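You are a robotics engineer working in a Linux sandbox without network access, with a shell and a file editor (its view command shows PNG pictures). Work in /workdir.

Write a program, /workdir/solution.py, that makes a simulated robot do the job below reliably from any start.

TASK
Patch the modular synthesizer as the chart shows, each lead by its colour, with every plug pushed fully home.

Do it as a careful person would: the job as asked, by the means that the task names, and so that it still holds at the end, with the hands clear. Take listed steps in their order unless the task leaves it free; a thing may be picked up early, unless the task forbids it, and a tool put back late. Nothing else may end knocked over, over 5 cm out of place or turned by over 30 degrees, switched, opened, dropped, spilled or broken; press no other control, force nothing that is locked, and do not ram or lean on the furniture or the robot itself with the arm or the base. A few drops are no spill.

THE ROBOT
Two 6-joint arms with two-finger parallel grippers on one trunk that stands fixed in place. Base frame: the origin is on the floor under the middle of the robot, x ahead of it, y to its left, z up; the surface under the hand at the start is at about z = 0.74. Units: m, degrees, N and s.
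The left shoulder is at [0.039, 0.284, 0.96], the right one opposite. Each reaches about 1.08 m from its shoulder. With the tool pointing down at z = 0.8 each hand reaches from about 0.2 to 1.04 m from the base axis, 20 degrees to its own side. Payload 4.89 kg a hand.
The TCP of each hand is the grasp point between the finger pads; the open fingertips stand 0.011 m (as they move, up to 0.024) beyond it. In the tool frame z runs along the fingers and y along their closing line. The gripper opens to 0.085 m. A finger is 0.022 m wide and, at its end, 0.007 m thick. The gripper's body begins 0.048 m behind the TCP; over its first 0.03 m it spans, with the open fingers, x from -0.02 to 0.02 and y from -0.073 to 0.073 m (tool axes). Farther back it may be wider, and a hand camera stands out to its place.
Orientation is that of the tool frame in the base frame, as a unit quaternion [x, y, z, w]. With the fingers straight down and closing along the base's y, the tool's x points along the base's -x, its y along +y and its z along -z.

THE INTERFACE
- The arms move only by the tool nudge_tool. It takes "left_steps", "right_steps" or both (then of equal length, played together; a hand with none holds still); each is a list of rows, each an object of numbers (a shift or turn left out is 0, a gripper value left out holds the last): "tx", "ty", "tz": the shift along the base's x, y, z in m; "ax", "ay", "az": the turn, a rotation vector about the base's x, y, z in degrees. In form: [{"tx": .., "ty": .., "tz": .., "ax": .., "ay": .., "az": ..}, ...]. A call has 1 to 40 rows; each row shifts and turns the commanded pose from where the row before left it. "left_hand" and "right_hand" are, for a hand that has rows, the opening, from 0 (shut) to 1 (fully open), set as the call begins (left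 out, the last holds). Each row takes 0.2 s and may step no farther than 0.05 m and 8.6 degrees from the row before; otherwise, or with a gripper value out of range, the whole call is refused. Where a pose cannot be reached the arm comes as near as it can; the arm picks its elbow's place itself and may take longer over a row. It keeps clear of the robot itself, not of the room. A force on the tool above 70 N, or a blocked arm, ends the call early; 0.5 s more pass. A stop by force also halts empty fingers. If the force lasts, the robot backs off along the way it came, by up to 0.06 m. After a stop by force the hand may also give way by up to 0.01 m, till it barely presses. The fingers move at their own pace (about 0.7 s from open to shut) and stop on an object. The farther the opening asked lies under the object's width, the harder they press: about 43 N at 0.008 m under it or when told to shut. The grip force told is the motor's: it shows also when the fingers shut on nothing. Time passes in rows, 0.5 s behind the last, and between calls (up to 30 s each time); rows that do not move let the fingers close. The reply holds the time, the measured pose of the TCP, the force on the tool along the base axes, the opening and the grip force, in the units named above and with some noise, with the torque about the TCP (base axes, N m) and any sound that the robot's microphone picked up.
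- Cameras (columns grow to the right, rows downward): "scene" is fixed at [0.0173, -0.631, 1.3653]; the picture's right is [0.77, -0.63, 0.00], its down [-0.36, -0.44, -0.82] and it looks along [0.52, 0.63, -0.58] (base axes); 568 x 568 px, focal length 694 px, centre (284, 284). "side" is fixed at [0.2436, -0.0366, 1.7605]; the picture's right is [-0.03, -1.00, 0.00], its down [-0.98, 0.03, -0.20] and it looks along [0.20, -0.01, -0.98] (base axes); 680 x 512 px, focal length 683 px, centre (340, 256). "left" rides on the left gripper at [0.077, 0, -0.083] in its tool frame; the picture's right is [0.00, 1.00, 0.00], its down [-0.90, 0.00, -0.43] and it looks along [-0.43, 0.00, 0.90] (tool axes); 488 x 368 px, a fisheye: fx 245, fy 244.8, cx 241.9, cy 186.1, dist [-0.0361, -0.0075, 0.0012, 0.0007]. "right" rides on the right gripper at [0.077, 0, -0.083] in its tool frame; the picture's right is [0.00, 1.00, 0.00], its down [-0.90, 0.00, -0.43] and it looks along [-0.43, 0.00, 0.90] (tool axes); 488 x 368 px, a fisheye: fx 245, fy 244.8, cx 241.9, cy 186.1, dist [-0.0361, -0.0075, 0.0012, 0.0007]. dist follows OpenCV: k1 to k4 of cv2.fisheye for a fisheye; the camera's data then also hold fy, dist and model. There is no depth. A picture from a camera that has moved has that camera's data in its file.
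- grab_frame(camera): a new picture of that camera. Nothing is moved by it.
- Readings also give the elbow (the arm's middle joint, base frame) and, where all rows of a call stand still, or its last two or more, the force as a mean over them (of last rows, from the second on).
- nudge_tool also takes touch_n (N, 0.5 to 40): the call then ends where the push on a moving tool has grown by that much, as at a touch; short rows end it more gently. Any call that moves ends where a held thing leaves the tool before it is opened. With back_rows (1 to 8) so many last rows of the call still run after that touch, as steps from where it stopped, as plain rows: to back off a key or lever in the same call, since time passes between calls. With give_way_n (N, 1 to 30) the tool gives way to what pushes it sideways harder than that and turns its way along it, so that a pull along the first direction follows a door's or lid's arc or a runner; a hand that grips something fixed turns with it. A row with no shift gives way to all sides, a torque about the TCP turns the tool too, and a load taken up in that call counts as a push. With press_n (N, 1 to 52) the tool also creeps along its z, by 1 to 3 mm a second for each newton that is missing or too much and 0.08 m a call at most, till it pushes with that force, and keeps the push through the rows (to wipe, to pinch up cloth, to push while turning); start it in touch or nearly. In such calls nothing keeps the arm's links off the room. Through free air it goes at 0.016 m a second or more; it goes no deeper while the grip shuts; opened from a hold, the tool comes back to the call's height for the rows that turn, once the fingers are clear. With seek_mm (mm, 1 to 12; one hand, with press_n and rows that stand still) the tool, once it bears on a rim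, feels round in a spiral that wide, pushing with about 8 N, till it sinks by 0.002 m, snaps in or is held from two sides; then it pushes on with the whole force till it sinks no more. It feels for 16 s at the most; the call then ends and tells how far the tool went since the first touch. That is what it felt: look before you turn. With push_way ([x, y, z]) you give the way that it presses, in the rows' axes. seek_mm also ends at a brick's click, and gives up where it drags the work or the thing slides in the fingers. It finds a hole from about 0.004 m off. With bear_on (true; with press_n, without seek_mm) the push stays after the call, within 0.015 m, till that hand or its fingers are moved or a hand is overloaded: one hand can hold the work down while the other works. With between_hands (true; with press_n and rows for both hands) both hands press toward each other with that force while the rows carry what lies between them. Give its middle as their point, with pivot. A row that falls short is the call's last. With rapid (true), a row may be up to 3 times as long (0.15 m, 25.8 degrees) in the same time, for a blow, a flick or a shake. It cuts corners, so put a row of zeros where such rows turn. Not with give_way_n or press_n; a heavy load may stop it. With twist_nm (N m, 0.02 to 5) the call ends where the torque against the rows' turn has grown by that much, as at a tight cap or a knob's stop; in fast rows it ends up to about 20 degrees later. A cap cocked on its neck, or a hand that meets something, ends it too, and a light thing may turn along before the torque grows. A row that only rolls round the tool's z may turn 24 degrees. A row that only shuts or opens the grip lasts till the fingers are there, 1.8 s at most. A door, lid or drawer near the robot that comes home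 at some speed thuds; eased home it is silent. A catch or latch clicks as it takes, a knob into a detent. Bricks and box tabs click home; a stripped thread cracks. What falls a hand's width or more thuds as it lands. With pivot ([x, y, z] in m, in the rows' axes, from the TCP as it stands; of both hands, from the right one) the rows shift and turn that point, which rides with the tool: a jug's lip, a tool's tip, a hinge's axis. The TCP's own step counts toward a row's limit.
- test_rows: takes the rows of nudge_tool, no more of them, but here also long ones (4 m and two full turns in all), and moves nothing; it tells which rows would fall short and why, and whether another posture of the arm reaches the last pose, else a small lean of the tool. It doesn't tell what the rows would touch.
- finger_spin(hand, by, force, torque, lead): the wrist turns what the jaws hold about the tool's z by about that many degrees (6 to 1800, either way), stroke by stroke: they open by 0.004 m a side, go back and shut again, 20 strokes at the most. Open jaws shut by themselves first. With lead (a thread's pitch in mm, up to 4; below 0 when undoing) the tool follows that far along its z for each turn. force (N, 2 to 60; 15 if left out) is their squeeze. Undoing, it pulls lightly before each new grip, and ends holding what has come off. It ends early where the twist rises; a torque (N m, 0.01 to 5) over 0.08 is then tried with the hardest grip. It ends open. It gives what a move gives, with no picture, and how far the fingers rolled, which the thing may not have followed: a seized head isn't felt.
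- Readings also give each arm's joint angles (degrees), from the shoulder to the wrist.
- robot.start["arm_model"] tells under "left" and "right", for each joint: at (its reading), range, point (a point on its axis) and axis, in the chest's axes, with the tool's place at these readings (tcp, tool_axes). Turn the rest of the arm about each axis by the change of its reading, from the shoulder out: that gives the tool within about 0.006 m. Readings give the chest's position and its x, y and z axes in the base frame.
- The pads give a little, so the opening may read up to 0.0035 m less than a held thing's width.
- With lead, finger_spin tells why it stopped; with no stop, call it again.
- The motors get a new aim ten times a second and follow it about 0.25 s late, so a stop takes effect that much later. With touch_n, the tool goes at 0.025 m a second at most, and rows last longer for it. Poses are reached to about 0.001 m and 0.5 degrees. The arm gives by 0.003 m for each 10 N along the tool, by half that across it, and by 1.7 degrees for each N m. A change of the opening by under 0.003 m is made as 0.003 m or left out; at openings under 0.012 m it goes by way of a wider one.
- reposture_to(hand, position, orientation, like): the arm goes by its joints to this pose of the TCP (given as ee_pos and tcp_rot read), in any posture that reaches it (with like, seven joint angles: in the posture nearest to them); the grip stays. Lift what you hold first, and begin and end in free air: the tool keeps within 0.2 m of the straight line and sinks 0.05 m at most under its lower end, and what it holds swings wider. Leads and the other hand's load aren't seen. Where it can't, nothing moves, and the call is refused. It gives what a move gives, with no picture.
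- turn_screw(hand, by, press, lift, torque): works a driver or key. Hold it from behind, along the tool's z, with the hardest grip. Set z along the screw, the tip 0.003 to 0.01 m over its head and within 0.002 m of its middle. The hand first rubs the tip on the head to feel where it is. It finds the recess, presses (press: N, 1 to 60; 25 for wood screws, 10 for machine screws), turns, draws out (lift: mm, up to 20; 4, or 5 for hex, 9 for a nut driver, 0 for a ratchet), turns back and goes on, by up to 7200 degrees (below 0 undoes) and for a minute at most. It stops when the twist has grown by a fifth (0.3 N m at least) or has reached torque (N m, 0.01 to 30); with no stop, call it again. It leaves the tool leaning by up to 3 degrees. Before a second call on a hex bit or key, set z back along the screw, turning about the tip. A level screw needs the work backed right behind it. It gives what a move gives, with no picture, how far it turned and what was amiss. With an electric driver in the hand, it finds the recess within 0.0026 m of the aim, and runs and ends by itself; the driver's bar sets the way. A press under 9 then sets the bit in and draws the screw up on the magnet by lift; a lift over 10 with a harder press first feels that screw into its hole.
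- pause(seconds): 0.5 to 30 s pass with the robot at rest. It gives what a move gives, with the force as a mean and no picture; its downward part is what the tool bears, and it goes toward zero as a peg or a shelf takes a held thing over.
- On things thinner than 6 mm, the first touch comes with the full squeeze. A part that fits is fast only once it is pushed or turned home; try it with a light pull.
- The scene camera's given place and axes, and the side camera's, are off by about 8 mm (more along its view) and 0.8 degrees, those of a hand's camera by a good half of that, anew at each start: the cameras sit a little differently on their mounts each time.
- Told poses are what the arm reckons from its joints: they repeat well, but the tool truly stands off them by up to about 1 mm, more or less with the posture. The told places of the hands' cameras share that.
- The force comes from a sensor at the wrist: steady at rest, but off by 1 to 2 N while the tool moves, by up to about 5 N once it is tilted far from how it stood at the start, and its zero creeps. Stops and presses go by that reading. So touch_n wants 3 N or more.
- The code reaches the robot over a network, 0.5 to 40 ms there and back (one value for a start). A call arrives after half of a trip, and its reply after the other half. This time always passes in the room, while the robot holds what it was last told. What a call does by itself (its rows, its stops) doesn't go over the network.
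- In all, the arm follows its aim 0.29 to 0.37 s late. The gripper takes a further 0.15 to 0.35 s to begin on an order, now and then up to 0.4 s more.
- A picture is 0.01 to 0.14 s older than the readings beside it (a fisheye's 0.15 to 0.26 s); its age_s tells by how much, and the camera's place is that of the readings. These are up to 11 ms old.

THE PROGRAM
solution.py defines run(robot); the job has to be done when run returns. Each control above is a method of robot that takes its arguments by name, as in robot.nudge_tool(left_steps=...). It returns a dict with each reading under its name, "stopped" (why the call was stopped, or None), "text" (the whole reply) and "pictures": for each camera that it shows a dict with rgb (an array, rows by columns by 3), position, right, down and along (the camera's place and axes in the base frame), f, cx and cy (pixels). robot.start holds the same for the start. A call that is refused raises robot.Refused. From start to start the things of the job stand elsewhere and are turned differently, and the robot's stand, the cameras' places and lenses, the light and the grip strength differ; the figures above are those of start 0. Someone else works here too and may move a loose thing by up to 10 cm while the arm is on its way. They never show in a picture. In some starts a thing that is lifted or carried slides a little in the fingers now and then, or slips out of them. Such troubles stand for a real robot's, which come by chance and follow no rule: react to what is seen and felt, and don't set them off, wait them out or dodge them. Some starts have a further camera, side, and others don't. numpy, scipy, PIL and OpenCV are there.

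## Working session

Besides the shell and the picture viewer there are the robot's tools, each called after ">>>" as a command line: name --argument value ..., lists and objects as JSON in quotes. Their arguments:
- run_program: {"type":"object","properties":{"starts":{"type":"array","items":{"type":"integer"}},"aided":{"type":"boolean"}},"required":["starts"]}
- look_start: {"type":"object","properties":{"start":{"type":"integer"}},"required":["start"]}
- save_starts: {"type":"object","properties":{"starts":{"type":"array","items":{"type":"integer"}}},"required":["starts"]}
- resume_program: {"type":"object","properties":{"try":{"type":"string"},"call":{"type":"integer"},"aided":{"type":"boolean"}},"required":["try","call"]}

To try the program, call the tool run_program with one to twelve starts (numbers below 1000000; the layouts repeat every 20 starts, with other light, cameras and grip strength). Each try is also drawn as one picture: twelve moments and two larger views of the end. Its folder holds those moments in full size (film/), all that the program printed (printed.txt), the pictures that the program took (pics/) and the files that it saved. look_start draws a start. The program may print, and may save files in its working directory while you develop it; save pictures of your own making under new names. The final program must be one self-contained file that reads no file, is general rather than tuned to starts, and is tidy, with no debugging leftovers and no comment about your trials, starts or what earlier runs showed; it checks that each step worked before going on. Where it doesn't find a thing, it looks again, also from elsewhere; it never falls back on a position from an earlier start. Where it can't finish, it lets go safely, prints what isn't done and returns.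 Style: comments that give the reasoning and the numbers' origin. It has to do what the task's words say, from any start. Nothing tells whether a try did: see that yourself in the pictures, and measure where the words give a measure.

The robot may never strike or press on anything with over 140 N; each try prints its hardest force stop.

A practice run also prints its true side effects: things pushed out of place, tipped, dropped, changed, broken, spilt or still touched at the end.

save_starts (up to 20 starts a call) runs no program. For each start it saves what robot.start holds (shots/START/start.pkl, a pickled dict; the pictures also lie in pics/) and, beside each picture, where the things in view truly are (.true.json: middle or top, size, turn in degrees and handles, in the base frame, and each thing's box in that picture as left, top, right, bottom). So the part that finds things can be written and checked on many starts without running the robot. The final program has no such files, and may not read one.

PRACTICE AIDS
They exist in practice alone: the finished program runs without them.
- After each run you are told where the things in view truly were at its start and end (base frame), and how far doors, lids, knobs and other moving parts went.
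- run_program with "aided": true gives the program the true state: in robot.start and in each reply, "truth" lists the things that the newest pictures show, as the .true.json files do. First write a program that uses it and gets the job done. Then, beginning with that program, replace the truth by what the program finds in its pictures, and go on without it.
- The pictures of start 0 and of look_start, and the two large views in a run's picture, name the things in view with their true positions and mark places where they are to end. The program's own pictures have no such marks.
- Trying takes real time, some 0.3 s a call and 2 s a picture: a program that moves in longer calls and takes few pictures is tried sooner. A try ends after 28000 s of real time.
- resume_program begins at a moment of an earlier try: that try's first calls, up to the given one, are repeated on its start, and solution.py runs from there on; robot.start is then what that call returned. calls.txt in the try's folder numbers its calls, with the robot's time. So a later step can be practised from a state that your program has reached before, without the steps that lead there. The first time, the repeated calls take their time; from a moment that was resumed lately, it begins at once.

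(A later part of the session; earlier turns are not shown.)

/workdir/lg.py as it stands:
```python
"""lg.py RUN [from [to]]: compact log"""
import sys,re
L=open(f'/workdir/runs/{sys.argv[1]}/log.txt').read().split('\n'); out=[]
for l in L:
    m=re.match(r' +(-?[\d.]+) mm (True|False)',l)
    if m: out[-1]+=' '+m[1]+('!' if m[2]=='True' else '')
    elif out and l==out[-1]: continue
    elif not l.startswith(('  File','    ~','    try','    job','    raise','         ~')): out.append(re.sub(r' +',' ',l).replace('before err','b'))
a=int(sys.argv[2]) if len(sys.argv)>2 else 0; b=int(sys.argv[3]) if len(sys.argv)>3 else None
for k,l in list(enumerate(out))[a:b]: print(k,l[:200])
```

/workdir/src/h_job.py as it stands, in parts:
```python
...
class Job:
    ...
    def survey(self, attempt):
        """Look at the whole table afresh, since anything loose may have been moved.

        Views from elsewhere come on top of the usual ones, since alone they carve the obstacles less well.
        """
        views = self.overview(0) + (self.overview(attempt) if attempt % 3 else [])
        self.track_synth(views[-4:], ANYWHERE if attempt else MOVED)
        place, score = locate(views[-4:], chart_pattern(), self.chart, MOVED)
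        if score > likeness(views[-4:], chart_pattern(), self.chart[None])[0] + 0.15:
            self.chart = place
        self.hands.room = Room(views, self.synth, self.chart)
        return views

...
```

>>> run_program --starts '[5001,5003,5000,5002]' --aided true

```text
start 5001: the program ran to its end; ended at 2132 s after 1279 calls; force stops 0; side effects: none; picture: runs/050_start5001/film.png
truly, at the start (base frame, m): yellow lead middle [0.378, 0.285, 0.743]; yellow plug middle [0.278, 0.27, 0.746], turned -70.0 degrees; yellow plug middle [0.291, 0.233, 0.746], turned -70.0 degrees; green lead middle [0.348, -0.086, 0.743]; green plug middle [0.249, -0.109, 0.746], turned -66.0 degrees; green plug middle [0.265, -0.146, 0.746], turned -66.0 degrees; red lead middle [0.517, 0.339, 0.743]; red plug middle [0.424, 0.38, 0.746], turned -103.0 degrees; red plug middle [0.415, 0.341, 0.746], turned -103.0 degrees; blue lead middle [0.413, -0.241, 0.743]; blue plug middle [0.342, -0.168, 0.746], turned -124.0 degrees; blue plug middle [0.32, -0.201, 0.746], turned -124.0 degrees; orange lead middle [0.331, 0.023, 0.743]; orange plug middle [0.313, 0.123, 0.746], turned -159.0 degrees; orange plug middle [0.276, 0.109, 0.746], turned -159.0 degrees; polish bottle middle [0.545, 0.475, 0.795], turned -75.0 degrees
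truly, at the end (base frame, m): yellow lead middle [0.464, 0.177, 0.871]; yellow plug middle [0.417, 0.148, 0.802], turned 72.0 degrees; yellow plug middle [0.419, 0.204, 0.803], turned -108.0 degrees; green lead middle [0.488, 0.13, 0.832]; green plug middle [0.459, 0.203, 0.803], turned -140.0 degrees; green plug middle [0.415, 0.092, 0.802], turned -68.0 degrees; red lead middle [0.412, 0.092, 0.824]; red plug middle [0.453, 0.035, 0.803], turned 14.0 degrees; red plug middle [0.457, 0.147, 0.803], turned -166.0 degrees; blue lead middle [0.452, 0.039, 0.892]; blue plug middle [0.451, -0.021, 0.803], turned -74.0 degrees; blue plug middle [0.455, 0.091, 0.803], turned 124.0 degrees; orange lead middle [0.431, 0.033, 0.892]; orange plug middle [0.411, -0.02, 0.803], turned -18.0 degrees; orange plug middle [0.413, 0.036, 0.803], turned -119.0 degrees; oil bottle middle [0.38, 0.47, 0.783], turned -75.0 degrees
PLAN {'red': 'lead', 'orange': 'synth', 'blue': 'synth2', 'green': 'steep', 'yellow': 'steep'}
   FAULT lead red
red lead: the red plug has moved
   FAULT synth2 blue
   MOVED v68 [-48.8 -86.9   0.5]
   FAULT steep green
   FAULT synth orange
   MOVED v123 [52.9 34.5 -2.7]
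   FAULT steep yellow
   [c881 short ["right hand out of reach, approached as far as the arm can: row 2 (row 2: the arm would meet the robot's body; sho
yellow lead: the right hand fell short (out of reach)
   [call 962 ['heard: pop']]
   MOVED v190 [-17.7  11.6  -9.5]
   [call 1073 ['heard: pop']]
   PROUD green 0.003000000000000008 v223
Done: every lead is patched as the chart shows, and every plug is home.
synth moved [-18.  12.  -9.]
plug z 0.802 0.803
seated 10 pecks 18 takes 14
calls 1279 cpu 299

start 5003: the program ran to its end; ended at 2305 s after 1566 calls; force stops 0; side effects: none; picture: runs/050_start5003/film.png
truly, at the start (base frame, m): yellow lead middle [0.496, 0.279, 0.743]; yellow plug middle [0.399, 0.307, 0.746], turned -95.0 degrees; yellow plug middle [0.395, 0.267, 0.746], turned -95.0 degrees; green lead middle [0.524, -0.266, 0.743]; green plug middle [0.426, -0.239, 0.746], turned -94.0 degrees; green plug middle [0.423, -0.279, 0.746], turned -94.0 degrees; red lead middle [0.362, 0.22, 0.743]; red plug middle [0.26, 0.225, 0.746], turned -81.0 degrees; red plug middle [0.266, 0.185, 0.746], turned -81.0 degrees; blue lead middle [0.368, -0.13, 0.743]; blue plug middle [0.269, -0.106, 0.746], turned -92.0 degrees; blue plug middle [0.268, -0.146, 0.746], turned -92.0 degrees; orange lead middle [0.333, 0.011, 0.743]; orange plug middle [0.349, 0.112, 0.746], turned -177.0 degrees; orange plug middle [0.309, 0.11, 0.746], turned -177.0 degrees; patch chart middle [0.684, 0.038, 0.873], turned -105.0 degrees
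truly, at the end (base frame, m): yellow lead middle [0.451, 0.09, 0.85]; yellow plug middle [0.399, 0.082, 0.803], turned -29.0 degrees; yellow plug middle [0.4, 0.139, 0.803], turned -106.0 degrees; green lead middle [0.44, 0.081, 0.891]; green plug middle [0.397, 0.026, 0.803], turned -64.0 degrees; green plug middle [0.44, 0.138, 0.803], turned 160.0 degrees; red lead middle [0.483, 0.018, 0.817]; red plug middle [0.439, 0.082, 0.803], turned -165.0 degrees; red plug middle [0.436, -0.03, 0.802], turned -9.0 degrees; blue lead middle [0.487, -0.007, 0.824]; blue plug middle [0.437, 0.026, 0.803], turned -102.0 degrees; blue plug middle [0.435, -0.086, 0.803], turned -53.0 degrees; orange lead middle [0.372, -0.048, 0.882]; orange plug middle [0.395, -0.085, 0.803], turned -21.0 degrees; orange plug middle [0.396, -0.029, 0.803], turned -113.0 degrees; orange block middle [0.365, -0.46, 0.785], turned -96.0 degrees
PLAN {'orange': 'lead', 'red': 'synth', 'green': 'synth2', 'blue': 'steep', 'yellow': 'steep'}
   FAULT synth red
   MOVED v32 [ 57.9 -76.1  -2.5]
   CAUGHT c268 [ 0.29 -0.15  0.79] [0.2 0.1 0.1]
   ASIDE [-0.   -0.18  0.09] [ 2.4  -0.46  1.43]
   FAULT steep blue
   [c534 short ["left hand out of reach, approached as far as the arm can: row 3 (row 3: the arm would meet the robot's body; shor
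blue lead: the left hand fell short (out of reach)
   [c567 short ["left hand out of reach, approached as far as the arm can: row 1 (row 1: the arm would meet the robot's body; shor
   [c600 short ["left hand out of reach, approached as far as the arm can: row 2 (row 2: the arm would meet the robot's body; shor
   [c633 short ["left hand out of reach, approached as far as the arm can: row 2 (row 2: the arm would meet the robot's body; shor
   [call 684 ['heard: pop']]
   FAULT synth2 green
   MOVED v129 [-98.7 -15.3   1.7]
   FAULT lead orange
orange lead: the orange plug has moved
   FAULT steep yellow
   [c1252 short ["right hand out of reach, approached as far as the arm can: row 1 (row 1: the arm would meet the robot's body; sh
yellow lead: the right hand fell short (out of reach)
   [call 1378 ['heard: pop']]
Done: every lead is patched as the chart shows, and every plug is home.
synth moved [-1.  0. -1.]
plug z 0.802 0.803
seated 10 pecks 18 takes 14
calls 1566 cpu 329

start 5000: the program ran to its end; ended at 1439 s after 839 calls; force stops 0; side effects: none; picture: runs/050_start5000/film.png
truly, at the start (base frame, m): yellow lead middle [0.35, 0.212, 0.743]; yellow plug middle [0.251, 0.189, 0.746], turned -66.0 degrees; yellow plug middle [0.268, 0.152, 0.746], turned -66.0 degrees; green lead middle [0.512, -0.377, 0.743]; green plug middle [0.438, -0.306, 0.746], turned -122.0 degrees; green plug middle [0.417, -0.34, 0.746], turned -122.0 degrees; red lead middle [0.537, 0.312, 0.743]; red plug middle [0.435, 0.319, 0.746], turned -83.0 degrees; red plug middle [0.44, 0.28, 0.746], turned -83.0 degrees; blue lead middle [0.409, -0.173, 0.743]; blue plug middle [0.312, -0.142, 0.746], turned -96.0 degrees; blue plug middle [0.308,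 -0.182, 0.746], turned -96.0 degrees; orange lead middle [0.223, -0.15, 0.743]; orange plug middle [0.277, -0.064, 0.746], turned 159.0 degrees; orange plug middle [0.24, -0.05, 0.746], turned 159.0 degrees; orange block middle [0.525, -0.51, 0.785], turned -80.0 degrees
truly, at the end (base frame, m): yellow lead middle [0.419, 0.052, 0.888]; yellow plug middle [0.448, 0.019, 0.803], turned 73.0 degrees; yellow plug middle [0.435, 0.073, 0.802], turned -151.0 degrees; green lead middle [0.483, 0.026, 0.892]; green plug middle [0.461, -0.036, 0.803], turned -50.0 degrees; green plug middle [0.474, 0.083, 0.803], turned 141.0 degrees; red lead middle [0.535, -0.023, 0.883]; red plug middle [0.513, -0.081, 0.803], turned 68.0 degrees; red plug middle [0.487, 0.028, 0.803], turned -99.0 degrees; blue lead middle [0.545, -0.057, 0.881]; blue plug middle [0.5, -0.026, 0.803], turned -61.0 degrees; blue plug middle [0.526, -0.135, 0.803], turned -67.0 degrees; orange lead middle [0.474, -0.117, 0.899]; orange plug middle [0.487, -0.145, 0.803], turned 2.0 degrees; orange plug middle [0.474, -0.09, 0.802], turned 135.0 degrees; orange block middle [0.365, -0.51, 0.785], turned -96.0 degrees
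PLAN {'yellow': 'lead', 'green': 'synth', 'orange': 'synth2', 'red': 'steep', 'blue': 'steep'}
   FAULT steep red
   CAUGHT c232 [ 0.32 -0.18  0.79] [0.  0.1 0.5]
   ASIDE [ 0.18 -0.17  0.06] [ 0.2  -0.76  0.64]
   FAULT steep blue
   FAULT synth green
   MOVED v73 [71.7  5.1 -8.4]
   FAULT synth2 orange
   MOVED v83 [-100.4   -1.4    0.6]
   FAULT lead yellow
Done: every lead is patched as the chart shows, and every plug is home.
synth moved [2. 0. 0.]
plug z 0.802 0.803
seated 10 pecks 10 takes 12
calls 839 cpu 205

start 5002: the program ran to its end; ended at 1481 s after 858 calls; force stops 0; side effects: none; picture: runs/050_start5002/film.png
truly, at the start (base frame, m): yellow lead middle [0.529, 0.167, 0.743]; yellow plug middle [0.429, 0.149, 0.746], turned -68.0 degrees; yellow plug middle [0.443, 0.112, 0.746], turned -68.0 degrees; green lead middle [0.446, -0.352, 0.743]; green plug middle [0.349, -0.382, 0.746], turned -61.0 degrees; green plug middle [0.368, -0.417, 0.746], turned -61.0 degrees; red lead middle [0.398, 0.195, 0.743]; red plug middle [0.303, 0.157, 0.746], turned -57.0 degrees; red plug middle [0.325, 0.123, 0.746], turned -57.0 degrees; blue lead middle [0.565, -0.351, 0.743]; blue plug middle [0.479, -0.297, 0.746], turned -110.0 degrees; blue plug middle [0.465, -0.334, 0.746], turned -110.0 degrees; orange lead middle [0.369, -0.165, 0.743]; orange plug middle [0.39, -0.066, 0.746], turned 179.0 degrees; orange plug middle [0.35, -0.065, 0.746], turned 179.0 degrees; cleaner bottle middle [0.51, 0.32, 0.789], turned -75.0 degrees
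truly, at the end (base frame, m): yellow lead middle [0.513, 0.006, 0.862]; yellow plug middle [0.458, 0.001, 0.802], turned -90.0 degrees; yellow plug middle [0.477, -0.051, 0.802], turned 16.0 degrees; green lead middle [0.542, -0.033, 0.87]; green plug middle [0.497, -0.104, 0.803], turned -50.0 degrees; green plug middle [0.495, 0.015, 0.802], turned -160.0 degrees; red lead middle [0.573, -0.08, 0.88]; red plug middle [0.554, -0.142, 0.803], turned 87.0 degrees; red plug middle [0.515, -0.037, 0.803], turned -103.0 degrees; blue lead middle [0.557, -0.134, 0.892]; blue plug middle [0.573, -0.195, 0.803], turned -24.0 degrees; blue plug middle [0.534, -0.09, 0.803], turned 140.0 degrees; orange lead middle [0.582, -0.186, 0.85]; orange plug middle [0.516, -0.156, 0.803], turned -170.0 degrees; orange plug middle [0.536, -0.209, 0.803], turned -50.0 degrees; orange block middle [0.415, -0.56, 0.785], turned -96.0 degrees
PLAN {'orange': 'lead', 'red': 'synth', 'blue': 'synth2', 'green': 'steep', 'yellow': 'steep'}
   FAULT synth red
   MOVED v31 [  6.7 -63.6   8.7]
   FAULT synth2 blue
   MOVED v45 [-99.1  13.2  -7.7]
   FAULT steep green
   FAULT lead orange
orange lead: the orange plug has moved
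   FAULT steep yellow
Done: every lead is patched as the chart shows, and every plug is home.
plug z 0.802 0.803
seated 10 pecks 13 takes 11
calls 858 cpu 226
```

```bash
cd /workdir; python3 lg.py 050_start5003 | grep -n -A22 "FAULT steep blue" | cut -c1-330 | cut -d' ' -f2- ; echo; python3 lg.py 050_start5003 | grep -A22 "FAULT steep yellow" | cut -c1-150; echo;  python3 lg.py 050_start5001 | grep -A26 "FAULT steep yellow" | cut -c1-150; grep -h "short \[" runs/050*/log.txt | cut -c1-420
```

```text
 FAULT steep blue
 take c300 v59 blue left [0.382 0.037 0.928] 0.98 err [0.2 0.1 1.8] tilt 3/2 cost -0.95 slant 61 skew 0
 held v60 r [ 7.7 -0.4 34.7] slant 46 lat -1 s 1.12 err [ 0.4 -1. -0.5] tilt 1/2
 held v60 l [15.5 -0.5 27.4] slant 62 lat 1 s 1.21 err [-0.2 -0.2 -0. ] tilt 17/17
 insert c313 right (4, 'rear') yaw 19 14.5!
 held v64 l [16.3 -0.4 27.5] slant 64 lat 1 s 0.94 err [-0.5 -0.5 -0.4] tilt 2/1
 insert c361 left (2, 'rear') yaw -21 -5.3
 held v68 l [16. -0.7 27.6] slant 64 lat 1 s 0.88 err [ 0.4 -1. 0.2] tilt 1/1
 insert c418 left (2, 'rear') yaw -22 -8.3
 held v72 l [15.8 -0.4 28.1] slant 64 lat 0 s 0.91 err [ 0.2 -1.1 -0.5] tilt 0/1
 insert c475 left (2, 'rear') yaw -22 -3.4
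 held v76 l [15.4 -0.5 28. ] slant 64 lat 0 s 0.94 err [ 0.3 -1.1 0.2] tilt 1/0
 insert c532 left (2, 'rear') yaw -22
 [c534 short ["left hand out of reach, approached as far as the arm can: row 3 (row 3: the arm would meet the robot's body; short by 0.004 m and 0.0 degrees)"] left goal [0.421 0.032 0.835] z [ 0.84 -
blue lead: the left hand fell short (out of reach)
 held v80 l [16.1 -0.3 27.3] slant 66 lat 0 s 0.98 err [ 0.1 -0.2 -0. ] tilt 1/1
 insert c565 left (2, 'rear') yaw -7
 [c567 short ["left hand out of reach, approached as far as the arm can: row 1 (row 1: the arm would meet the robot's body; short by 0.004 m and 0.0 degrees)"] left goal [0.42 0.028 0.835] z [ 0.91 -0
blue lead: the left hand fell short (out of reach)
 held v84 l [15.6 0.1 27.7] slant 64 lat -0 s 1.05 err [-0.1 -0.5 -0.5] tilt 1/2
 insert c598 left (2, 'rear') yaw -6
 [c600 short ["left hand out of reach, approached as far as the arm can: row 2 (row 2: the arm would meet the robot's body; short by 0.003 m and 0.0 degrees)"] left goal [0.42 0.027 0.836] z [ 0.9 -0.
blue lead: the left hand fell short (out of reach)

79  FAULT steep yellow
80  take c1204 v197 yellow right [ 0.403 -0.009 0.945] 0.89 err [ 0.3 0.2 -0.5] tilt 5/3 cost -0.96 slant 61 skew 0
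81  held v198 l [ 7.4 -0.7 33.9] slant 48 lat 1 s 1.14 err [-0.5 -0.9 0.7] tilt 4/3
82  held v198 r [14.5 -0.6 24.9] slant 62 lat 0 s 0.93 err [ 0.6 -1. -0.3] tilt 17/17
83  insert c1217 left (0, 'front') yaw -7 13.2!
84  held v202 r [14.8 -0.4 23.9] slant 64 lat -0 s 1.14 err [-1.2 -1.2 0.4] tilt 2/0
85  insert c1250 right (1, 'front') yaw 18
86  [c1252 short ["right hand out of reach, approached as far as the arm can: row 1 (row 1: the arm would meet the robot's body; short by 0.003 m and 
87 yellow lead: the right hand fell short (out of reach)
88  held v206 r [14.6 -0.4 24.8] slant 61 lat -0 s 1.22 err [-0.5 -1. -0.1] tilt 3/3
89  insert c1276 right (1, 'front') yaw 19 -0.6
90  held v210 r [17.3 -0.3 20.1] slant 70 lat -0 s 1.07 err [-3.9 -2. -0.2] tilt 8/1
91  [call 1378 ['heard: pop']]
92  up c1397 [0.39 0.14 1.16] [-0.1 0. -0.4]
93  take c1407 v228 yellow right [ 0.372 -0.013 0.946] 0.98 err [-0.1 0. 0.2] tilt 20/19 cost -1.26 slant 45 skew 0
94  held v229 l [12.1 -0.6 30.4] slant 47 lat 0 s 1.02 err [-0.1 -0.4 0.8] tilt 2/1
95  insert c1420 left (0, 'front') yaw -7 13.1!
96  held v233 r [10.8 -0.4 29.5] slant 49 lat -1 s 1.02 err [ 1.1 0.3 -0.5] tilt 4/1
97  insert c1446 right (1, 'front') yaw 19 8.1
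98  held v237 r [11.6 -0.5 28.9] slant 46 lat -1 s 1.20 err [-0.4 -0.9 -0.5] tilt 3/3
99  insert c1467 right (1, 'front') yaw 19 0.2
100  held v241 r [11.7 -0.2 29.1] slant 47 lat -1 s 1.14 err [-0.5 -0.5 -0.5] tilt 1/0
101  insert c1481 right (1, 'front') yaw 4 14.4!

49  FAULT steep yellow
50  take c788 v146 yellow right [0.406 0.001 0.947] 0.98 err [-0.2 0.4 0.6] tilt 4/4 cost -1.10 slant 61 skew 0
51  held v147 l [ 7.5 0.2 35.3] slant 48 lat -0 s 1.22 err [ 0.3 -0.5 0.6] tilt 3/3
52  held v147 r [15.5 -0.5 25.1] slant 61 lat 0 s 1.22 err [ 0.5 -0.4 0.2] tilt 16/17
53  insert c801 left (0, 'front') yaw 2 18.0!
54  held v151 r [15.3 -0.4 25.3] slant 62 lat 0 s 1.12 err [ 0.7 -0.1 0. ] tilt 2/2
55  insert c830 right (1, 'front') yaw 27 2.3
56  held v155 r [15.3 -0.2 24.3] slant 65 lat 0 s 1.11 err [0.5 0.1 0.7] tilt 3/2
57  insert c879 right (1, 'front') yaw 27
58  [c881 short ["right hand out of reach, approached as far as the arm can: row 2 (row 2: the arm would meet the robot's body; short by 0.004 m and 0
59 yellow lead: the right hand fell short (out of reach)
60  held v159 r [16.3 0.2 21.5] slant 70 lat 0 s 1.05 err [-1.5 -0.6 0.8] tilt 5/1
61  [call 962 ['heard: pop']]
62  up c981 [0.41 0.18 1.16] [ 0.4 -0.1 -0.2]
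63  take c991 v177 yellow right [ 0.386 -0.003 0.944] 0.98 err [ 0.5 -0.2 0.4] tilt 18/17 cost -1.26 slant 45 skew 0
64  held v178 l [13.1 0.2 30.4] slant 47 lat 0 s 1.06 err [ 0.6 -0.9 0.2] tilt 2/3
65  insert c1004 left (0, 'front') yaw 2 13.5!
66  [call 1025 stopped: row 4 (right hand): touch as was asked]
67 yellow lead: the left hand fell short (stopped in row 4 (right hand): the force on the tool changed by as much as was asked; the commanded pose now
68  MOVED v190 [-17.7 11.6 -9.5]
69  [call 1073 ['heard: pop']]
70  up c1092 [0.41 0.2 1.16] [ 0.3 0.5 -0.5]
71  take c1102 v196 yellow right [ 0.372 -0.001 0.942] 0.97 err [-0.2 -0.1 1. ] tilt 27/27 cost -1.26 slant 45 skew 0
72  held v197 l [12.1 0.5 30.8] slant 48 lat -1 s 1.15 err [ 2.1 0.6 -0.2] tilt 3/0
73  insert c1115 left (0, 'front') yaw 23 8.8
74  held v201 l [12.9 0.1 30.1] slant 49 lat -0 s 1.14 err [ 1.3 -0.1 -0.3] tilt 0/3
75  insert c1135 left (0, 'front') yaw 8 8.4
   [c881 short ["right hand out of reach, approached as far as the arm can: row 2 (row 2: the arm would meet the robot's body; short by 0.004 m and 0.0 degrees)"] right goal [0.411 0.122 0.834] z [ 0.81  0.41 -0.42] off [-0. -0. 10.] 0.2 deg J [ 54.  49.   0. 119. 231. 115.  12.] ]
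   [c534 short ["left hand out of reach, approached as far as the arm can: row 3 (row 3: the arm would meet the robot's body; short by 0.004 m and 0.0 degrees)"] left goal [0.421 0.032 0.835] z [ 0.84 -0.33 -0.43] off [ 1. -1.  6.] 0.4 deg J [ 40.  48.   0. 138. 249. 107.   8.] ]
   [c567 short ["left hand out of reach, approached as far as the arm can: row 1 (row 1: the arm would meet the robot's body; short by 0.004 m and 0.0 degrees)"] left goal [0.42  0.028 0.835] z [ 0.91 -0.11 -0.41] off [ 0.  0. 14.] 0.2 deg J [ 49.  46.   0. 132. 237. 128.  20.] ]
   [c600 short ["left hand out of reach, approached as far as the arm can: row 2 (row 2: the arm would meet the robot's body; short by 0.003 m and 0.0 degrees)"] left goal [0.42  0.027 0.836] z [ 0.9  -0.1  -0.43] off [-0.  0.  7.] 0.1 deg J [ 49.  46.   0. 132. 235. 128.  22.] ]
   [c633 short ["left hand out of reach, approached as far as the arm can: row 2 (row 2: the arm would meet the robot's body; short by 0.004 m and 0.0 degrees)"] left goal [0.42  0.027 0.835] z [ 0.9  -0.11 -0.42] off [-0. -0.  9.] 0.2 deg J [ 49.  46.   0. 132. 236. 128.  21.] ]
   [c1252 short ["right hand out of reach, approached as far as the arm can: row 1 (row 1: the arm would meet the robot's body; short by 0.003 m and 0.0 degrees)"] right goal [0.384 0.078 0.833] z [ 0.86  0.28 -0.43] off [-0.  0. 12.] 0.3 deg J [ 57.  47.   0. 124. 230. 125.  19.] ]
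```

```bash
cd /workdir; sed -i 's/views = self.overview(0) + /views = self.overview() + /' src/h_job.py; ./build.sh; rm -rf src_v11; cp -r src src_v11; cp solution.py v/final_v11.py; awk 'length>120' solution.py | wc -l; grep -n "print(\|open(\|truth\|pickle" solution.py | cut -c1-140; ls runs/050_start5002; sed -n 1,58p src/c_boards.py; sed -n 125,190p src/d_plugs.py
```

```text
1901 solution.py
0
1793:                print(f"{colour} lead: {trouble}")
1886:                print(trouble)
1891:        print(f"stopped: {trouble}")
1895:        print("Done: every lead is patched as the chart shows, and every plug is home.")
1899:        print(f"Not done: {reason}.")
1901:        print("Not done: no lead is patched, since the synthesizer or the chart could not be made out.")
calls.txt
film
film.png
log.txt
pics
printed.txt
solution.py
views.pkl


# ------------------------------------------------------- synthesizer and chart
# Both stand on the table, so each has a place (x, y, yaw). Their own frames have x to
# the back, y to the left and z up from the table. Sizes and colours were measured in
# rectified pictures; colours are relative to the table's grey.

MODULE_COLOURS = [(1.5, 1.5, 1.55), (0.45, 0.45, 0.45), (1.65, 1.6, 1.4), (0.65, 0.8, 1.0), (1.5, 1.5, 1.55)]
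JACKS = [(module, row) for row in ("rear", "front") for module in range(5)]

MODULE_PITCH = 0.056
JACK_ROWS = {"rear": -0.0045, "front": -0.0445}
PANEL_HEIGHT, KNOB_HEIGHT = 0.0515, 0.064
SYNTH_HALF = np.array([0.067, 0.150])

CHART_LEAN = np.radians(28)
CHART_PITCH = 0.0775
CHART_ROWS = {"rear": 0.163, "front": 0.107}
CHART_HALF_WIDTH, CHART_LENGTH = 0.21, 0.30


def to_base(place, local):
    """Points of a thing's own frame in the base frame; `place` may be a stack."""
    x, y, yaw = (np.asarray(place)[..., i, None] for i in range(3))
    c, s = np.cos(np.radians(yaw)), np.sin(np.radians(yaw))
    a, b, z = np.asarray(local, x.dtype).reshape(-1, 3).T
    points = np.stack(np.broadcast_arrays(x + c * a - s * b, y + s * a + c * b, TABLE_Z + z), -1)
    return points.reshape(np.shape(place)[:-1] + np.shape(local))


def to_own(place, points):
    return (points - [place[0], place[1], TABLE_Z]) @ turn(UP * np.radians(place[2]))


def on_panel(jack):
    return np.array([JACK_ROWS[jack[1]], (2 - jack[0]) * MODULE_PITCH, PANEL_HEIGHT])


def on_chart(left, up):
    return [up * np.sin(CHART_LEAN), left, up * np.cos(CHART_LEAN)]


def synth_pattern():
    """Points on the five modules, the wooden cheeks and the table round them, with their colours."""
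    spots = []
    for back in (-0.052, -0.030, 0.008, 0.052):
        for module, colour in enumerate(MODULE_COLOURS):
            spots += [([back, (2 - module) * MODULE_PITCH + side, PANEL_HEIGHT], colour) for side in (-0.018, 0.018)]
        spots += [([back, side, PANEL_HEIGHT], (1.0, 0.66, 0.45)) for side in (-0.145, 0.145)]
    for back in (-0.085, 0.085):
        spots += [([back, (2 - module) * MODULE_PITCH, PANEL_HEIGHT], (0.8, 0.8, 0.8)) for module in range(5)]
    return tuple(np.array(column) for column in zip(*spots))


def chart_pattern():
    """Points on the chart's drawing of the modules and on its white margin, with their colours."""
    spots = []
    for module, colour in enumerate(MODULE_COLOURS):
        face, back = pose(x)
        out = [x]
        for view, (corner, distance), use in zip(views, maps, seen):
            uv = (view.pixel(outline(view, face, back)[use]) - corner + 0.5) * zoom - 0.5
            e = ndimage.map_coordinates(distance, uv.T[::-1], order=1, mode="nearest") / 0.5    # good to half a pixel
            out.append(e / np.sqrt(1 + (e / tolerance) ** 2))
        return np.concatenate(out)

    x = np.zeros(5)
    for tolerance in (6.0, 2.0):
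        seen = [view.sees(outline(view, *pose(x))) for view in views]
        # The solver's trial steps are relative to the unknowns, so these are kept near 1 and not near 0.
        fit = optimize.least_squares(lambda y: residuals(y - 1, seen, tolerance), x + 1, diff_step=0.01, max_nfev=20)
        x = fit.x - 1
    face, back = pose(x)
    return Plug(face, back, float(plug_score(views, colour, face[None], back[None])[0]))


def all_ways(count=300):
    """Unit vectors spread evenly over the sphere."""
    z, a = np.linspace(-1, 1, count), np.arange(count) * np.pi * (3 - np.sqrt(5))
    return np.stack([np.sqrt(1 - z * z) * np.cos(a), np.sqrt(1 - z * z) * np.sin(a), z], -1)


def find_plugs(views, colour, lo, hi):
    """The plugs of this colour in a box, in any attitude, the surest first."""
    backs = np.repeat(all_ways(), 6, 0)
    behind = np.tile(np.linspace(0.003, 0.023, 6), len(backs) // 6)[:, None]
    found = []
    for point in barrel_points(views, colour, lo, hi):
        faces = point - behind * backs
        scores = plug_score(views, colour, faces, backs)
        if scores.max() > 0.25:
            found.append(fit_plug(views, colour, Plug(faces[scores.argmax()], backs[scores.argmax()])))
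    # A weaker fit on a surer one's body is the same plug again, often the wrong way round.
    distinct, taken = [], NO_SPHERES
    for plug in sorted(found, key=lambda p: -p.score):
        if sphere_gaps(np.append(plug.middle, 0.0)[None], taken)[0] > 0:
            distinct.append(plug)
            taken = np.concatenate([taken, chain(plug.face, plug.face + 0.04 * plug.back, 0.010, 9)])
    return distinct


def has_cord(views, colour, plug):
    """Whether the colour runs on for over 62 mm from a plug's face; a trim of plug size on another thing ends by 50."""
    for view in views:
        share = coloured(view, colour) > 0.5
        pieces, _ = ndimage.label(ndimage.maximum_filter(share, 7))     # bridges the cut that a crossing cord makes
        own = view.sample(pieces.astype(np.float32), plug.face + np.array([[0.02], [0.03]]) * plug.back, False).max()
        points = view.eye + view.rays()[share & (pieces == own)] * np.linalg.norm(plug.middle - view.eye)
        if np.linalg.norm(points - plug.face, axis=1).max(initial=0) > 0.062:
            return True
    return False


def lead_on_top(views, plug, others):
    """Which of the other leads, if any, covers 2 mm or more of the top of this plug's pin and barrel."""
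    s = np.arange(-PIN_LENGTH, BARREL_LENGTH, 0.001)[:, None]
    spots = plug.face + s * plug.back + np.where(s < -0.003, 0.003, 0.007) * UP
    covered = {other: (np.median([view.sample(coloured(view, other), spots) for view in views], axis=0) > 0.5).sum()
               for other in others}
    return max((other for other in others if covered[other] >= 2), key=covered.get, default=None)
```

>>> run_program --starts '[7000,7021,7042,7063,7084,7105,7126,7147,7168,7189]'

```text
start 7000: the program ran to its end; ended at 1349 s after 822 calls; force stops 0; side effects: none; picture: runs/051_start7000/film.png
truly, at the start (base frame, m): yellow lead middle [0.35, 0.212, 0.743]; yellow plug middle [0.251, 0.189, 0.746], turned -66.0 degrees; yellow plug middle [0.268, 0.153, 0.746], turned -66.0 degrees; green lead middle [0.513, -0.376, 0.743]; green plug middle [0.438, -0.306, 0.746], turned -122.0 degrees; green plug middle [0.417, -0.34, 0.746], turned -122.0 degrees; red lead middle [0.537, 0.312, 0.743]; red plug middle [0.435, 0.32, 0.746], turned -83.0 degrees; red plug middle [0.44, 0.28, 0.746], turned -83.0 degrees; blue lead middle [0.409, -0.173, 0.743]; blue plug middle [0.312, -0.142, 0.746], turned -96.0 degrees; blue plug middle [0.308, -0.182, 0.746], turned -96.0 degrees; orange lead middle [0.223, -0.15, 0.743]; orange plug middle [0.277, -0.064, 0.746], turned 159.0 degrees; orange plug middle [0.24, -0.05, 0.746], turned 159.0 degrees; polish bottle middle [0.545, 0.375, 0.795], turned -75.0 degrees
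truly, at the end (base frame, m): yellow lead middle [0.467, 0.047, 0.892]; yellow plug middle [0.448, 0.019, 0.803], turned 68.0 degrees; yellow plug middle [0.435, 0.073, 0.803], turned -98.0 degrees; green lead middle [0.485, 0.027, 0.891]; green plug middle [0.461, -0.036, 0.803], turned -60.0 degrees; green plug middle [0.474, 0.083, 0.802], turned 142.0 degrees; red lead middle [0.534, -0.021, 0.883]; red plug middle [0.513, -0.081, 0.803], turned 61.0 degrees; red plug middle [0.487, 0.028, 0.803], turned -96.0 degrees; blue lead middle [0.546, -0.059, 0.881]; blue plug middle [0.5, -0.026, 0.803], turned -6.0 degrees; blue plug middle [0.526, -0.135, 0.803], turned -63.0 degrees; orange lead middle [0.476, -0.117, 0.899]; orange plug middle [0.487, -0.145, 0.803], turned 2.0 degrees; orange plug middle [0.474, -0.09, 0.803], turned 135.0 degrees; orange block middle [0.365, -0.51, 0.785], turned -96.0 degrees
Done: every lead is patched as the chart shows, and every plug is home.

start 7021: the program ran to its end; ended at 1296 s after 792 calls; force stops 0; side effects: none; picture: runs/051_start7021/film.png
truly, at the start (base frame, m): yellow lead middle [0.378, 0.285, 0.743]; yellow plug middle [0.278, 0.27, 0.746], turned -70.0 degrees; yellow plug middle [0.291, 0.233, 0.746], turned -70.0 degrees; green lead middle [0.348, -0.086, 0.743]; green plug middle [0.249, -0.109, 0.746], turned -66.0 degrees; green plug middle [0.265, -0.146, 0.746], turned -66.0 degrees; red lead middle [0.517, 0.339, 0.743]; red plug middle [0.424, 0.38, 0.746], turned -103.0 degrees; red plug middle [0.415, 0.341, 0.746], turned -103.0 degrees; blue lead middle [0.413, -0.241, 0.743]; blue plug middle [0.342, -0.168, 0.746], turned -124.0 degrees; blue plug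 middle [0.32, -0.201, 0.746], turned -124.0 degrees; orange lead middle [0.331, 0.023, 0.743]; orange plug middle [0.313, 0.123, 0.746], turned -159.0 degrees; orange plug middle [0.276, 0.109, 0.746], turned -159.0 degrees; polish bottle middle [0.545, 0.475, 0.795], turned -75.0 degrees
truly, at the end (base frame, m): yellow lead middle [0.463, 0.16, 0.882]; yellow plug middle [0.426, 0.129, 0.803], turned 65.0 degrees; yellow plug middle [0.419, 0.184, 0.802], turned -86.0 degrees; green lead middle [0.499, 0.122, 0.83]; green plug middle [0.459, 0.189, 0.802], turned -148.0 degrees; green plug middle [0.433, 0.073, 0.803], turned -63.0 degrees; red lead middle [0.523, 0.088, 0.824]; red plug middle [0.466, 0.134, 0.802], turned -103.0 degrees; red plug middle [0.479, 0.023, 0.803], turned 0.0 degrees; blue lead middle [0.498, 0.028, 0.891]; blue plug middle [0.486, -0.033, 0.803], turned -55.0 degrees; blue plug middle [0.473, 0.078, 0.803], turned 123.0 degrees; orange lead middle [0.447, -0.014, 0.896]; orange plug middle [0.447, -0.038, 0.803], turned 42.0 degrees; orange plug middle [0.44, 0.018, 0.802], turned -108.0 degrees; oil bottle middle [0.38, 0.47, 0.783], turned -75.0 degrees
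Done: every lead is patched as the chart shows, and every plug is home.

start 7042: the program ran to its end; ended at 1341 s after 801 calls; force stops 0; side effects: none; picture: runs/051_start7042/film.png
truly, at the start (base frame, m): yellow lead middle [0.529, 0.167, 0.743]; yellow plug middle [0.429, 0.149, 0.746], turned -68.0 degrees; yellow plug middle [0.443, 0.112, 0.746], turned -68.0 degrees; green lead middle [0.446, -0.352, 0.743]; green plug middle [0.349, -0.382, 0.746], turned -61.0 degrees; green plug middle [0.368, -0.417, 0.746], turned -61.0 degrees; red lead middle [0.398, 0.195, 0.743]; red plug middle [0.303, 0.157, 0.746], turned -57.0 degrees; red plug middle [0.325, 0.123, 0.746], turned -57.0 degrees; blue lead middle [0.565, -0.351, 0.743]; blue plug middle [0.479, -0.297, 0.746], turned -110.0 degrees; blue plug middle [0.465, -0.334, 0.746], turned -110.0 degrees; orange lead middle [0.369, -0.165, 0.743]; orange plug middle [0.39, -0.066, 0.746], turned 179.0 degrees; orange plug middle [0.35, -0.065, 0.746], turned 179.0 degrees; modular synthesizer middle [0.539, -0.088, 0.772], turned -70.0 degrees
truly, at the end (base frame, m): yellow lead middle [0.518, 0.003, 0.843]; yellow plug middle [0.458, 0.002, 0.803], turned -90.0 degrees; yellow plug middle [0.477, -0.051, 0.802], turned 38.0 degrees; green lead middle [0.548, -0.032, 0.848]; green plug middle [0.495, 0.015, 0.803], turned -142.0 degrees; green plug middle [0.497, -0.104, 0.803], turned -48.0 degrees; red lead middle [0.575, -0.083, 0.876]; red plug middle [0.554, -0.142, 0.803], turned 87.0 degrees; red plug middle [0.515, -0.037, 0.803], turned -94.0 degrees; blue lead middle [0.554, -0.135, 0.891]; blue plug middle [0.573, -0.195, 0.803], turned -36.0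 degrees; blue plug middle [0.534, -0.09, 0.803], turned 151.0 degrees; orange lead middle [0.582, -0.183, 0.852]; orange plug middle [0.516, -0.156, 0.802], turned 152.0 degrees; orange plug middle [0.536, -0.209, 0.803], turned -49.0 degrees; orange block middle [0.415, -0.56, 0.785], turned -96.0 degrees
Done: every lead is patched as the chart shows, and every plug is home.

start 7063: the program ran to its end; ended at 1420 s after 847 calls; force stops 0; side effects: none; picture: runs/051_start7063/film.png
truly, at the start (base frame, m): yellow lead middle [0.496, 0.279, 0.743]; yellow plug middle [0.399, 0.307, 0.746], turned -95.0 degrees; yellow plug middle [0.395, 0.267, 0.746], turned -95.0 degrees; green lead middle [0.524, -0.266, 0.743]; green plug middle [0.426, -0.239, 0.746], turned -94.0 degrees; green plug middle [0.423, -0.279, 0.746], turned -94.0 degrees; red lead middle [0.362, 0.22, 0.743]; red plug middle [0.26, 0.225, 0.746], turned -81.0 degrees; red plug middle [0.266, 0.185, 0.746], turned -81.0 degrees; blue lead middle [0.368, -0.13, 0.743]; blue plug middle [0.269, -0.106, 0.746], turned -92.0 degrees; blue plug middle [0.268, -0.146, 0.746], turned -92.0 degrees; orange lead middle [0.333, 0.011, 0.743]; orange plug middle [0.349, 0.112, 0.746], turned -177.0 degrees; orange plug middle [0.309, 0.11, 0.746], turned -177.0 degrees; polish bottle middle [0.545, 0.425, 0.795], turned -75.0 degrees
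truly, at the end (base frame, m): yellow lead middle [0.432, 0.106, 0.888]; yellow plug middle [0.399, 0.082, 0.802], turned 44.0 degrees; yellow plug middle [0.4, 0.138, 0.803], turned -96.0 degrees; green lead middle [0.438, 0.076, 0.888]; green plug middle [0.398, 0.026, 0.803], turned -2.0 degrees; green plug middle [0.44, 0.137, 0.803], turned 163.0 degrees; red lead middle [0.489, 0.029, 0.824]; red plug middle [0.439, 0.081, 0.802], turned -111.0 degrees; red plug middle [0.437, -0.031, 0.803], turned 3.0 degrees; blue lead middle [0.486, -0.008, 0.834]; blue plug middle [0.438, 0.025, 0.803], turned -33.0 degrees; blue plug middle [0.436, -0.087, 0.803], turned -35.0 degrees; orange lead middle [0.393, -0.059, 0.894]; orange plug middle [0.396, -0.086, 0.803], turned 29.0 degrees; orange plug middle [0.397, -0.03, 0.803], turned -110.0 degrees; orange block middle [0.365, -0.46, 0.785], turned -96.0 degrees
Done: every lead is patched as the chart shows, and every plug is home.

start 7084: the program ran to its end; ended at 1338 s after 808 calls; force stops 0; side effects: none; picture: runs/051_start7084/film.png
truly, at the start (base frame, m): yellow lead middle [0.45, 0.166, 0.743]; yellow plug middle [0.352, 0.192, 0.746], turned -94.0 degrees; yellow plug middle [0.35, 0.152, 0.746], turned -94.0 degrees; green lead middle [0.587, -0.34, 0.743]; green plug middle [0.512, -0.271, 0.746], turned -121.0 degrees; green plug middle [0.491, -0.305, 0.746], turned -121.0 degrees; red lead middle [0.603, 0.294, 0.743]; red plug middle [0.504, 0.317, 0.746], turned -91.0 degrees; red plug middle [0.503, 0.277, 0.746], turned -91.0 degrees; blue lead middle [0.472, -0.175, 0.743]; blue plug middle [0.369, -0.181, 0.746], turned -67.0 degrees; blue plug middle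 [0.384, -0.217, 0.746], turned -67.0 degrees; orange lead middle [0.407, -0.005, 0.743]; orange plug middle [0.376, 0.091, 0.746], turned -151.0 degrees; orange plug middle [0.341, 0.072, 0.746], turned -151.0 degrees; teal block middle [0.495, -0.38, 0.77], turned -102.0 degrees
truly, at the end (base frame, m): yellow lead middle [0.564, 0.081, 0.858]; yellow plug middle [0.505, 0.114, 0.803], turned -101.0 degrees; yellow plug middle [0.51, 0.059, 0.803], turned -48.0 degrees; green lead middle [0.492, 0.062, 0.823]; green plug middle [0.514, 0.002, 0.803], turned 15.0 degrees; green plug middle [0.545, 0.117, 0.802], turned 175.0 degrees; red lead middle [0.608, 0.011, 0.851]; red plug middle [0.558, -0.05, 0.803], turned 46.0 degrees; red plug middle [0.549, 0.062, 0.802], turned -108.0 degrees; blue lead middle [0.611, -0.056, 0.841]; blue plug middle [0.554, 0.006, 0.803], turned 160.0 degrees; blue plug middle [0.562, -0.106, 0.802], turned -63.0 degrees; orange lead middle [0.53, -0.086, 0.895]; orange plug middle [0.522, -0.109, 0.803], turned 28.0 degrees; orange plug middle [0.518, -0.053, 0.803], turned -110.0 degrees; orange block middle [0.415, -0.46, 0.785], turned -96.0 degrees
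Done: every lead is patched as the chart shows, and every plug is home.

start 7105: the program ran to its end; ended at 1353 s after 810 calls; force stops 0; side effects: none; picture: runs/051_start7105/film.png
truly, at the start (base frame, m): yellow lead middle [0.37, 0.261, 0.744]; yellow plug middle [0.271, 0.24, 0.746], turned -68.0 degrees; yellow plug middle [0.285, 0.203, 0.746], turned -67.0 degrees; green lead middle [0.497, -0.238, 0.743]; green plug middle [0.398, -0.262, 0.746], turned -65.0 degrees; green plug middle [0.415, -0.298, 0.746], turned -65.0 degrees; red lead middle [0.399, 0.32, 0.744]; red plug middle [0.299, 0.347, 0.746], turned -95.0 degrees; red plug middle [0.3, 0.309, 0.746], turned -94.0 degrees; blue lead middle [0.531, -0.163, 0.743]; blue plug middle [0.431, -0.149, 0.746], turned -87.0 degrees; blue plug middle [0.433, -0.188, 0.746], turned -87.0 degrees; orange lead middle [0.289, 0.03, 0.743]; orange plug middle [0.304, 0.131, 0.746], turned -178.0 degrees; orange plug middle [0.264, 0.129, 0.746], turned -178.0 degrees; polish bottle middle [0.545, 0.425, 0.795], turned -75.0 degrees
truly, at the end (base frame, m): yellow lead middle [0.469, 0.116, 0.861]; yellow plug middle [0.416, 0.089, 0.803], turned -127.0 degrees; yellow plug middle [0.419, 0.145, 0.802], turned 79.0 degrees; green lead middle [0.487, 0.068, 0.846]; green plug middle [0.459, 0.142, 0.802], turned -180.0 degrees; green plug middle [0.412, 0.033, 0.803], turned -74.0 degrees; red lead middle [0.506, 0.017, 0.844]; red plug middle [0.448, -0.025, 0.803], turned 26.0 degrees; red plug middle [0.455, 0.086, 0.803], turned -126.0 degrees; blue lead middle [0.503, -0.032, 0.843]; blue plug middle [0.452, 0.03, 0.802], turned -162.0 degrees; blue plug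 middle [0.444, -0.081, 0.803], turned -72.0 degrees; orange lead middle [0.414, -0.056, 0.895]; orange plug middle [0.404, -0.079, 0.802], turned -7.0 degrees; orange plug middle [0.408, -0.023, 0.803], turned -117.0 degrees; orange block middle [0.365, -0.46, 0.785], turned -96.0 degrees
Done: every lead is patched as the chart shows, and every plug is home.

start 7126: the program ran to its end; ended at 1671 s after 977 calls; force stops 0; side effects: none; picture: runs/051_start7126/film.png
truly, at the start (base frame, m): yellow lead middle [0.476, 0.23, 0.743]; yellow plug middle [0.378, 0.258, 0.746], turned -95.0 degrees; yellow plug middle [0.375, 0.218, 0.746], turned -95.0 degrees; green lead middle [0.435, -0.161, 0.746]; green plug middle [0.361, -0.088, 0.746], turned -111.0 degrees; green plug middle [0.347, -0.125, 0.746], turned -110.0 degrees; red lead middle [0.599, 0.317, 0.743]; red plug middle [0.523, 0.385, 0.746], turned -120.0 degrees; red plug middle [0.503, 0.351, 0.746], turned -120.0 degrees; blue lead middle [0.525, -0.099, 0.743]; blue plug middle [0.426, -0.121, 0.746], turned -66.0 degrees; blue plug middle [0.442, -0.158, 0.746], turned -66.0 degrees; orange lead middle [0.37, 0.051, 0.743]; orange plug middle [0.425, 0.136, 0.746], turned 158.0 degrees; orange plug middle [0.388, 0.151, 0.746], turned 158.0 degrees; modular synthesizer middle [0.554, 0.056, 0.772], turned -91.0 degrees
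truly, at the end (base frame, m): yellow lead middle [0.562, 0.128, 0.838]; yellow plug middle [0.508, 0.167, 0.803], turned -173.0 degrees; yellow plug middle [0.508, 0.111, 0.803], turned -23.0 degrees; green lead middle [0.574, 0.094, 0.864]; green plug middle [0.548, 0.167, 0.803], turned -121.0 degrees; green plug middle [0.508, 0.055, 0.802], turned -63.0 degrees; red lead middle [0.554, 0.048, 0.882]; red plug middle [0.547, -0.001, 0.803], turned 49.0 degrees; red plug middle [0.548, 0.111, 0.802], turned -110.0 degrees; blue lead middle [0.594, 0.02, 0.849]; blue plug middle [0.548, 0.055, 0.803], turned -50.0 degrees; blue plug middle [0.547, -0.057, 0.803], turned -88.0 degrees; orange lead middle [0.565, -0.028, 0.843]; orange plug middle [0.507, -0.001, 0.802], turned -109.0 degrees; orange plug middle [0.507, -0.057, 0.803], turned -39.0 degrees; oil bottle middle [0.48, 0.47, 0.783], turned -75.0 degrees
blue lead: saw no blue plug hanging
Done: every lead is patched as the chart shows, and every plug is home.

start 7147: the program ran to its end; ended at 1263 s after 777 calls; force stops 0; side effects: none; picture: runs/051_start7147/film.png
truly, at the start (base frame, m): yellow lead middle [0.642, 0.227, 0.743]; yellow plug middle [0.542, 0.212, 0.746], turned -70.0 degrees; yellow plug middle [0.555, 0.174, 0.746], turned -70.0 degrees; green lead middle [0.531, -0.318, 0.743]; green plug middle [0.43, -0.331, 0.746], turned -71.0 degrees; green plug middle [0.443, -0.369, 0.746], turned -71.0 degrees; red lead middle [0.501, 0.233, 0.743]; red plug middle [0.4, 0.23, 0.746], turned -81.0 degrees; red plug middle [0.407, 0.191, 0.746], turned -81.0 degrees; blue lead middle [0.612, -0.254, 0.743]; blue plug middle [0.511, -0.246, 0.746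], turned -84.0 degrees; blue plug middle [0.515, -0.285, 0.746], turned -81.0 degrees; orange lead middle [0.469, 0.005, 0.743]; orange plug middle [0.426, 0.097, 0.746], turned -144.0 degrees; orange plug middle [0.394, 0.073, 0.746], turned -144.0 degrees; orange block middle [0.625, -0.51, 0.785], turned -80.0 degrees
truly, at the end (base frame, m): yellow lead middle [0.59, 0.06, 0.832]; yellow plug middle [0.533, 0.073, 0.803], turned -105.0 degrees; yellow plug middle [0.539, 0.017, 0.802], turned 19.0 degrees; green lead middle [0.531, 0.034, 0.858]; green plug middle [0.544, -0.039, 0.803], turned -68.0 degrees; green plug middle [0.573, 0.077, 0.802], turned 142.0 degrees; red lead middle [0.639, -0.033, 0.852]; red plug middle [0.589, -0.091, 0.803], turned 70.0 degrees; red plug middle [0.579, 0.021, 0.803], turned -104.0 degrees; blue lead middle [0.644, -0.09, 0.847]; blue plug middle [0.584, -0.035, 0.803], turned -164.0 degrees; blue plug middle [0.594, -0.146, 0.803], turned -69.0 degrees; orange lead middle [0.568, -0.127, 0.895]; orange plug middle [0.555, -0.15, 0.803], turned 35.0 degrees; orange plug middle [0.549, -0.094, 0.803], turned -106.0 degrees; orange block middle [0.465, -0.51, 0.785], turned -96.0 degrees
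Done: every lead is patched as the chart shows, and every plug is home.

start 7168: the program ran to its end; ended at 1313 s after 790 calls; force stops 0; side effects: none; picture: runs/051_start7168/film.png
truly, at the start (base frame, m): yellow lead middle [0.524, 0.229, 0.743]; yellow plug middle [0.433, 0.273, 0.746], turned -105.0 degrees; yellow plug middle [0.423, 0.235, 0.746], turned -105.0 degrees; green lead middle [0.533, -0.268, 0.743]; green plug middle [0.44, -0.227, 0.746], turned -102.0 degrees; green plug middle [0.431, -0.267, 0.746], turned -102.0 degrees; red lead middle [0.445, 0.337, 0.743]; red plug middle [0.35, 0.376, 0.746], turned -101.0 degrees; red plug middle [0.343, 0.337, 0.746], turned -101.0 degrees; blue lead middle [0.49, -0.119, 0.743]; blue plug middle [0.396, -0.08, 0.746], turned -101.0 degrees; blue plug middle [0.388, -0.119, 0.746], turned -101.0 degrees; orange lead middle [0.308, -0.079, 0.742]; orange plug middle [0.373, -0.001, 0.746], turned 151.0 degrees; orange plug middle [0.338, 0.018, 0.746], turned 151.0 degrees; polish bottle middle [0.645, 0.475, 0.795], turned -75.0 degrees
truly, at the end (base frame, m): yellow lead middle [0.597, 0.121, 0.867]; yellow plug middle [0.548, 0.163, 0.803], turned -105.0 degrees; yellow plug middle [0.548, 0.107, 0.803], turned -77.0 degrees; green lead middle [0.521, 0.119, 0.829]; green plug middle [0.547, 0.051, 0.803], turned 3.0 degrees; green plug middle [0.588, 0.162, 0.802], turned 153.0 degrees; red lead middle [0.613, 0.046, 0.888]; red plug middle [0.586, -0.006, 0.803], turned 38.0 degrees; red plug middle [0.587, 0.106, 0.802], turned -113.0 degrees; blue lead middle [0.612, -0.002, 0.886]; blue plug middle [0.585, -0.062, 0.803], turned -83.0 degrees;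 blue plug middle [0.587, 0.05, 0.803], turned 130.0 degrees; orange lead middle [0.598, -0.05, 0.858]; orange plug middle [0.546, -0.005, 0.803], turned -101.0 degrees; orange plug middle [0.545, -0.061, 0.803], turned -59.0 degrees; oil bottle middle [0.48, 0.47, 0.783], turned -75.0 degrees
Done: every lead is patched as the chart shows, and every plug is home.

start 7189: the program ran to its end; ended at 1289 s after 772 calls; force stops 0; side effects: none; picture: runs/051_start7189/film.png
truly, at the start (base frame, m): yellow lead middle [0.606, 0.278, 0.743]; yellow plug middle [0.512, 0.316, 0.746], turned -101.0 degrees; yellow plug middle [0.505, 0.276, 0.746], turned -101.0 degrees; green lead middle [0.459, -0.113, 0.744]; green plug middle [0.357, -0.114, 0.746], turned -79.0 degrees; green plug middle [0.365, -0.153, 0.746], turned -79.0 degrees; red lead middle [0.459, 0.38, 0.743]; red plug middle [0.366, 0.336, 0.746], turned -53.0 degrees; red plug middle [0.39, 0.304, 0.746], turned -53.0 degrees; blue lead middle [0.538, -0.126, 0.744]; blue plug middle [0.437, -0.126, 0.746], turned -77.0 degrees; blue plug middle [0.444, -0.166, 0.746], turned -79.0 degrees; orange lead middle [0.398, -0.055, 0.743]; orange plug middle [0.387, 0.046, 0.746], turned -163.0 degrees; orange plug middle [0.349, 0.034, 0.746], turned -163.0 degrees; teal block middle [0.545, -0.33, 0.77], turned -102.0 degrees
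truly, at the end (base frame, m): yellow lead middle [0.604, 0.162, 0.845]; yellow plug middle [0.548, 0.188, 0.803], turned -115.0 degrees; yellow plug middle [0.544, 0.132, 0.803], turned -9.0 degrees; green lead middle [0.615, 0.109, 0.843]; green plug middle [0.588, 0.184, 0.802], turned 173.0 degrees; green plug middle [0.539, 0.076, 0.802], turned -74.0 degrees; red lead middle [0.634, 0.065, 0.838]; red plug middle [0.575, 0.017, 0.803], turned 49.0 degrees; red plug middle [0.584, 0.129, 0.803], turned -116.0 degrees; blue lead middle [0.628, 0.007, 0.837]; blue plug middle [0.579, 0.073, 0.803], turned 167.0 degrees; blue plug middle [0.57, -0.039, 0.803], turned -70.0 degrees; orange lead middle [0.534, -0.011, 0.896]; orange plug middle [0.531, -0.036, 0.803], turned 8.0 degrees; orange plug middle [0.535, 0.02, 0.803], turned -118.0 degrees; oil bottle middle [0.48, 0.47, 0.783], turned -75.0 degrees
Done: every lead is patched as the chart shows, and every plug is home.
```

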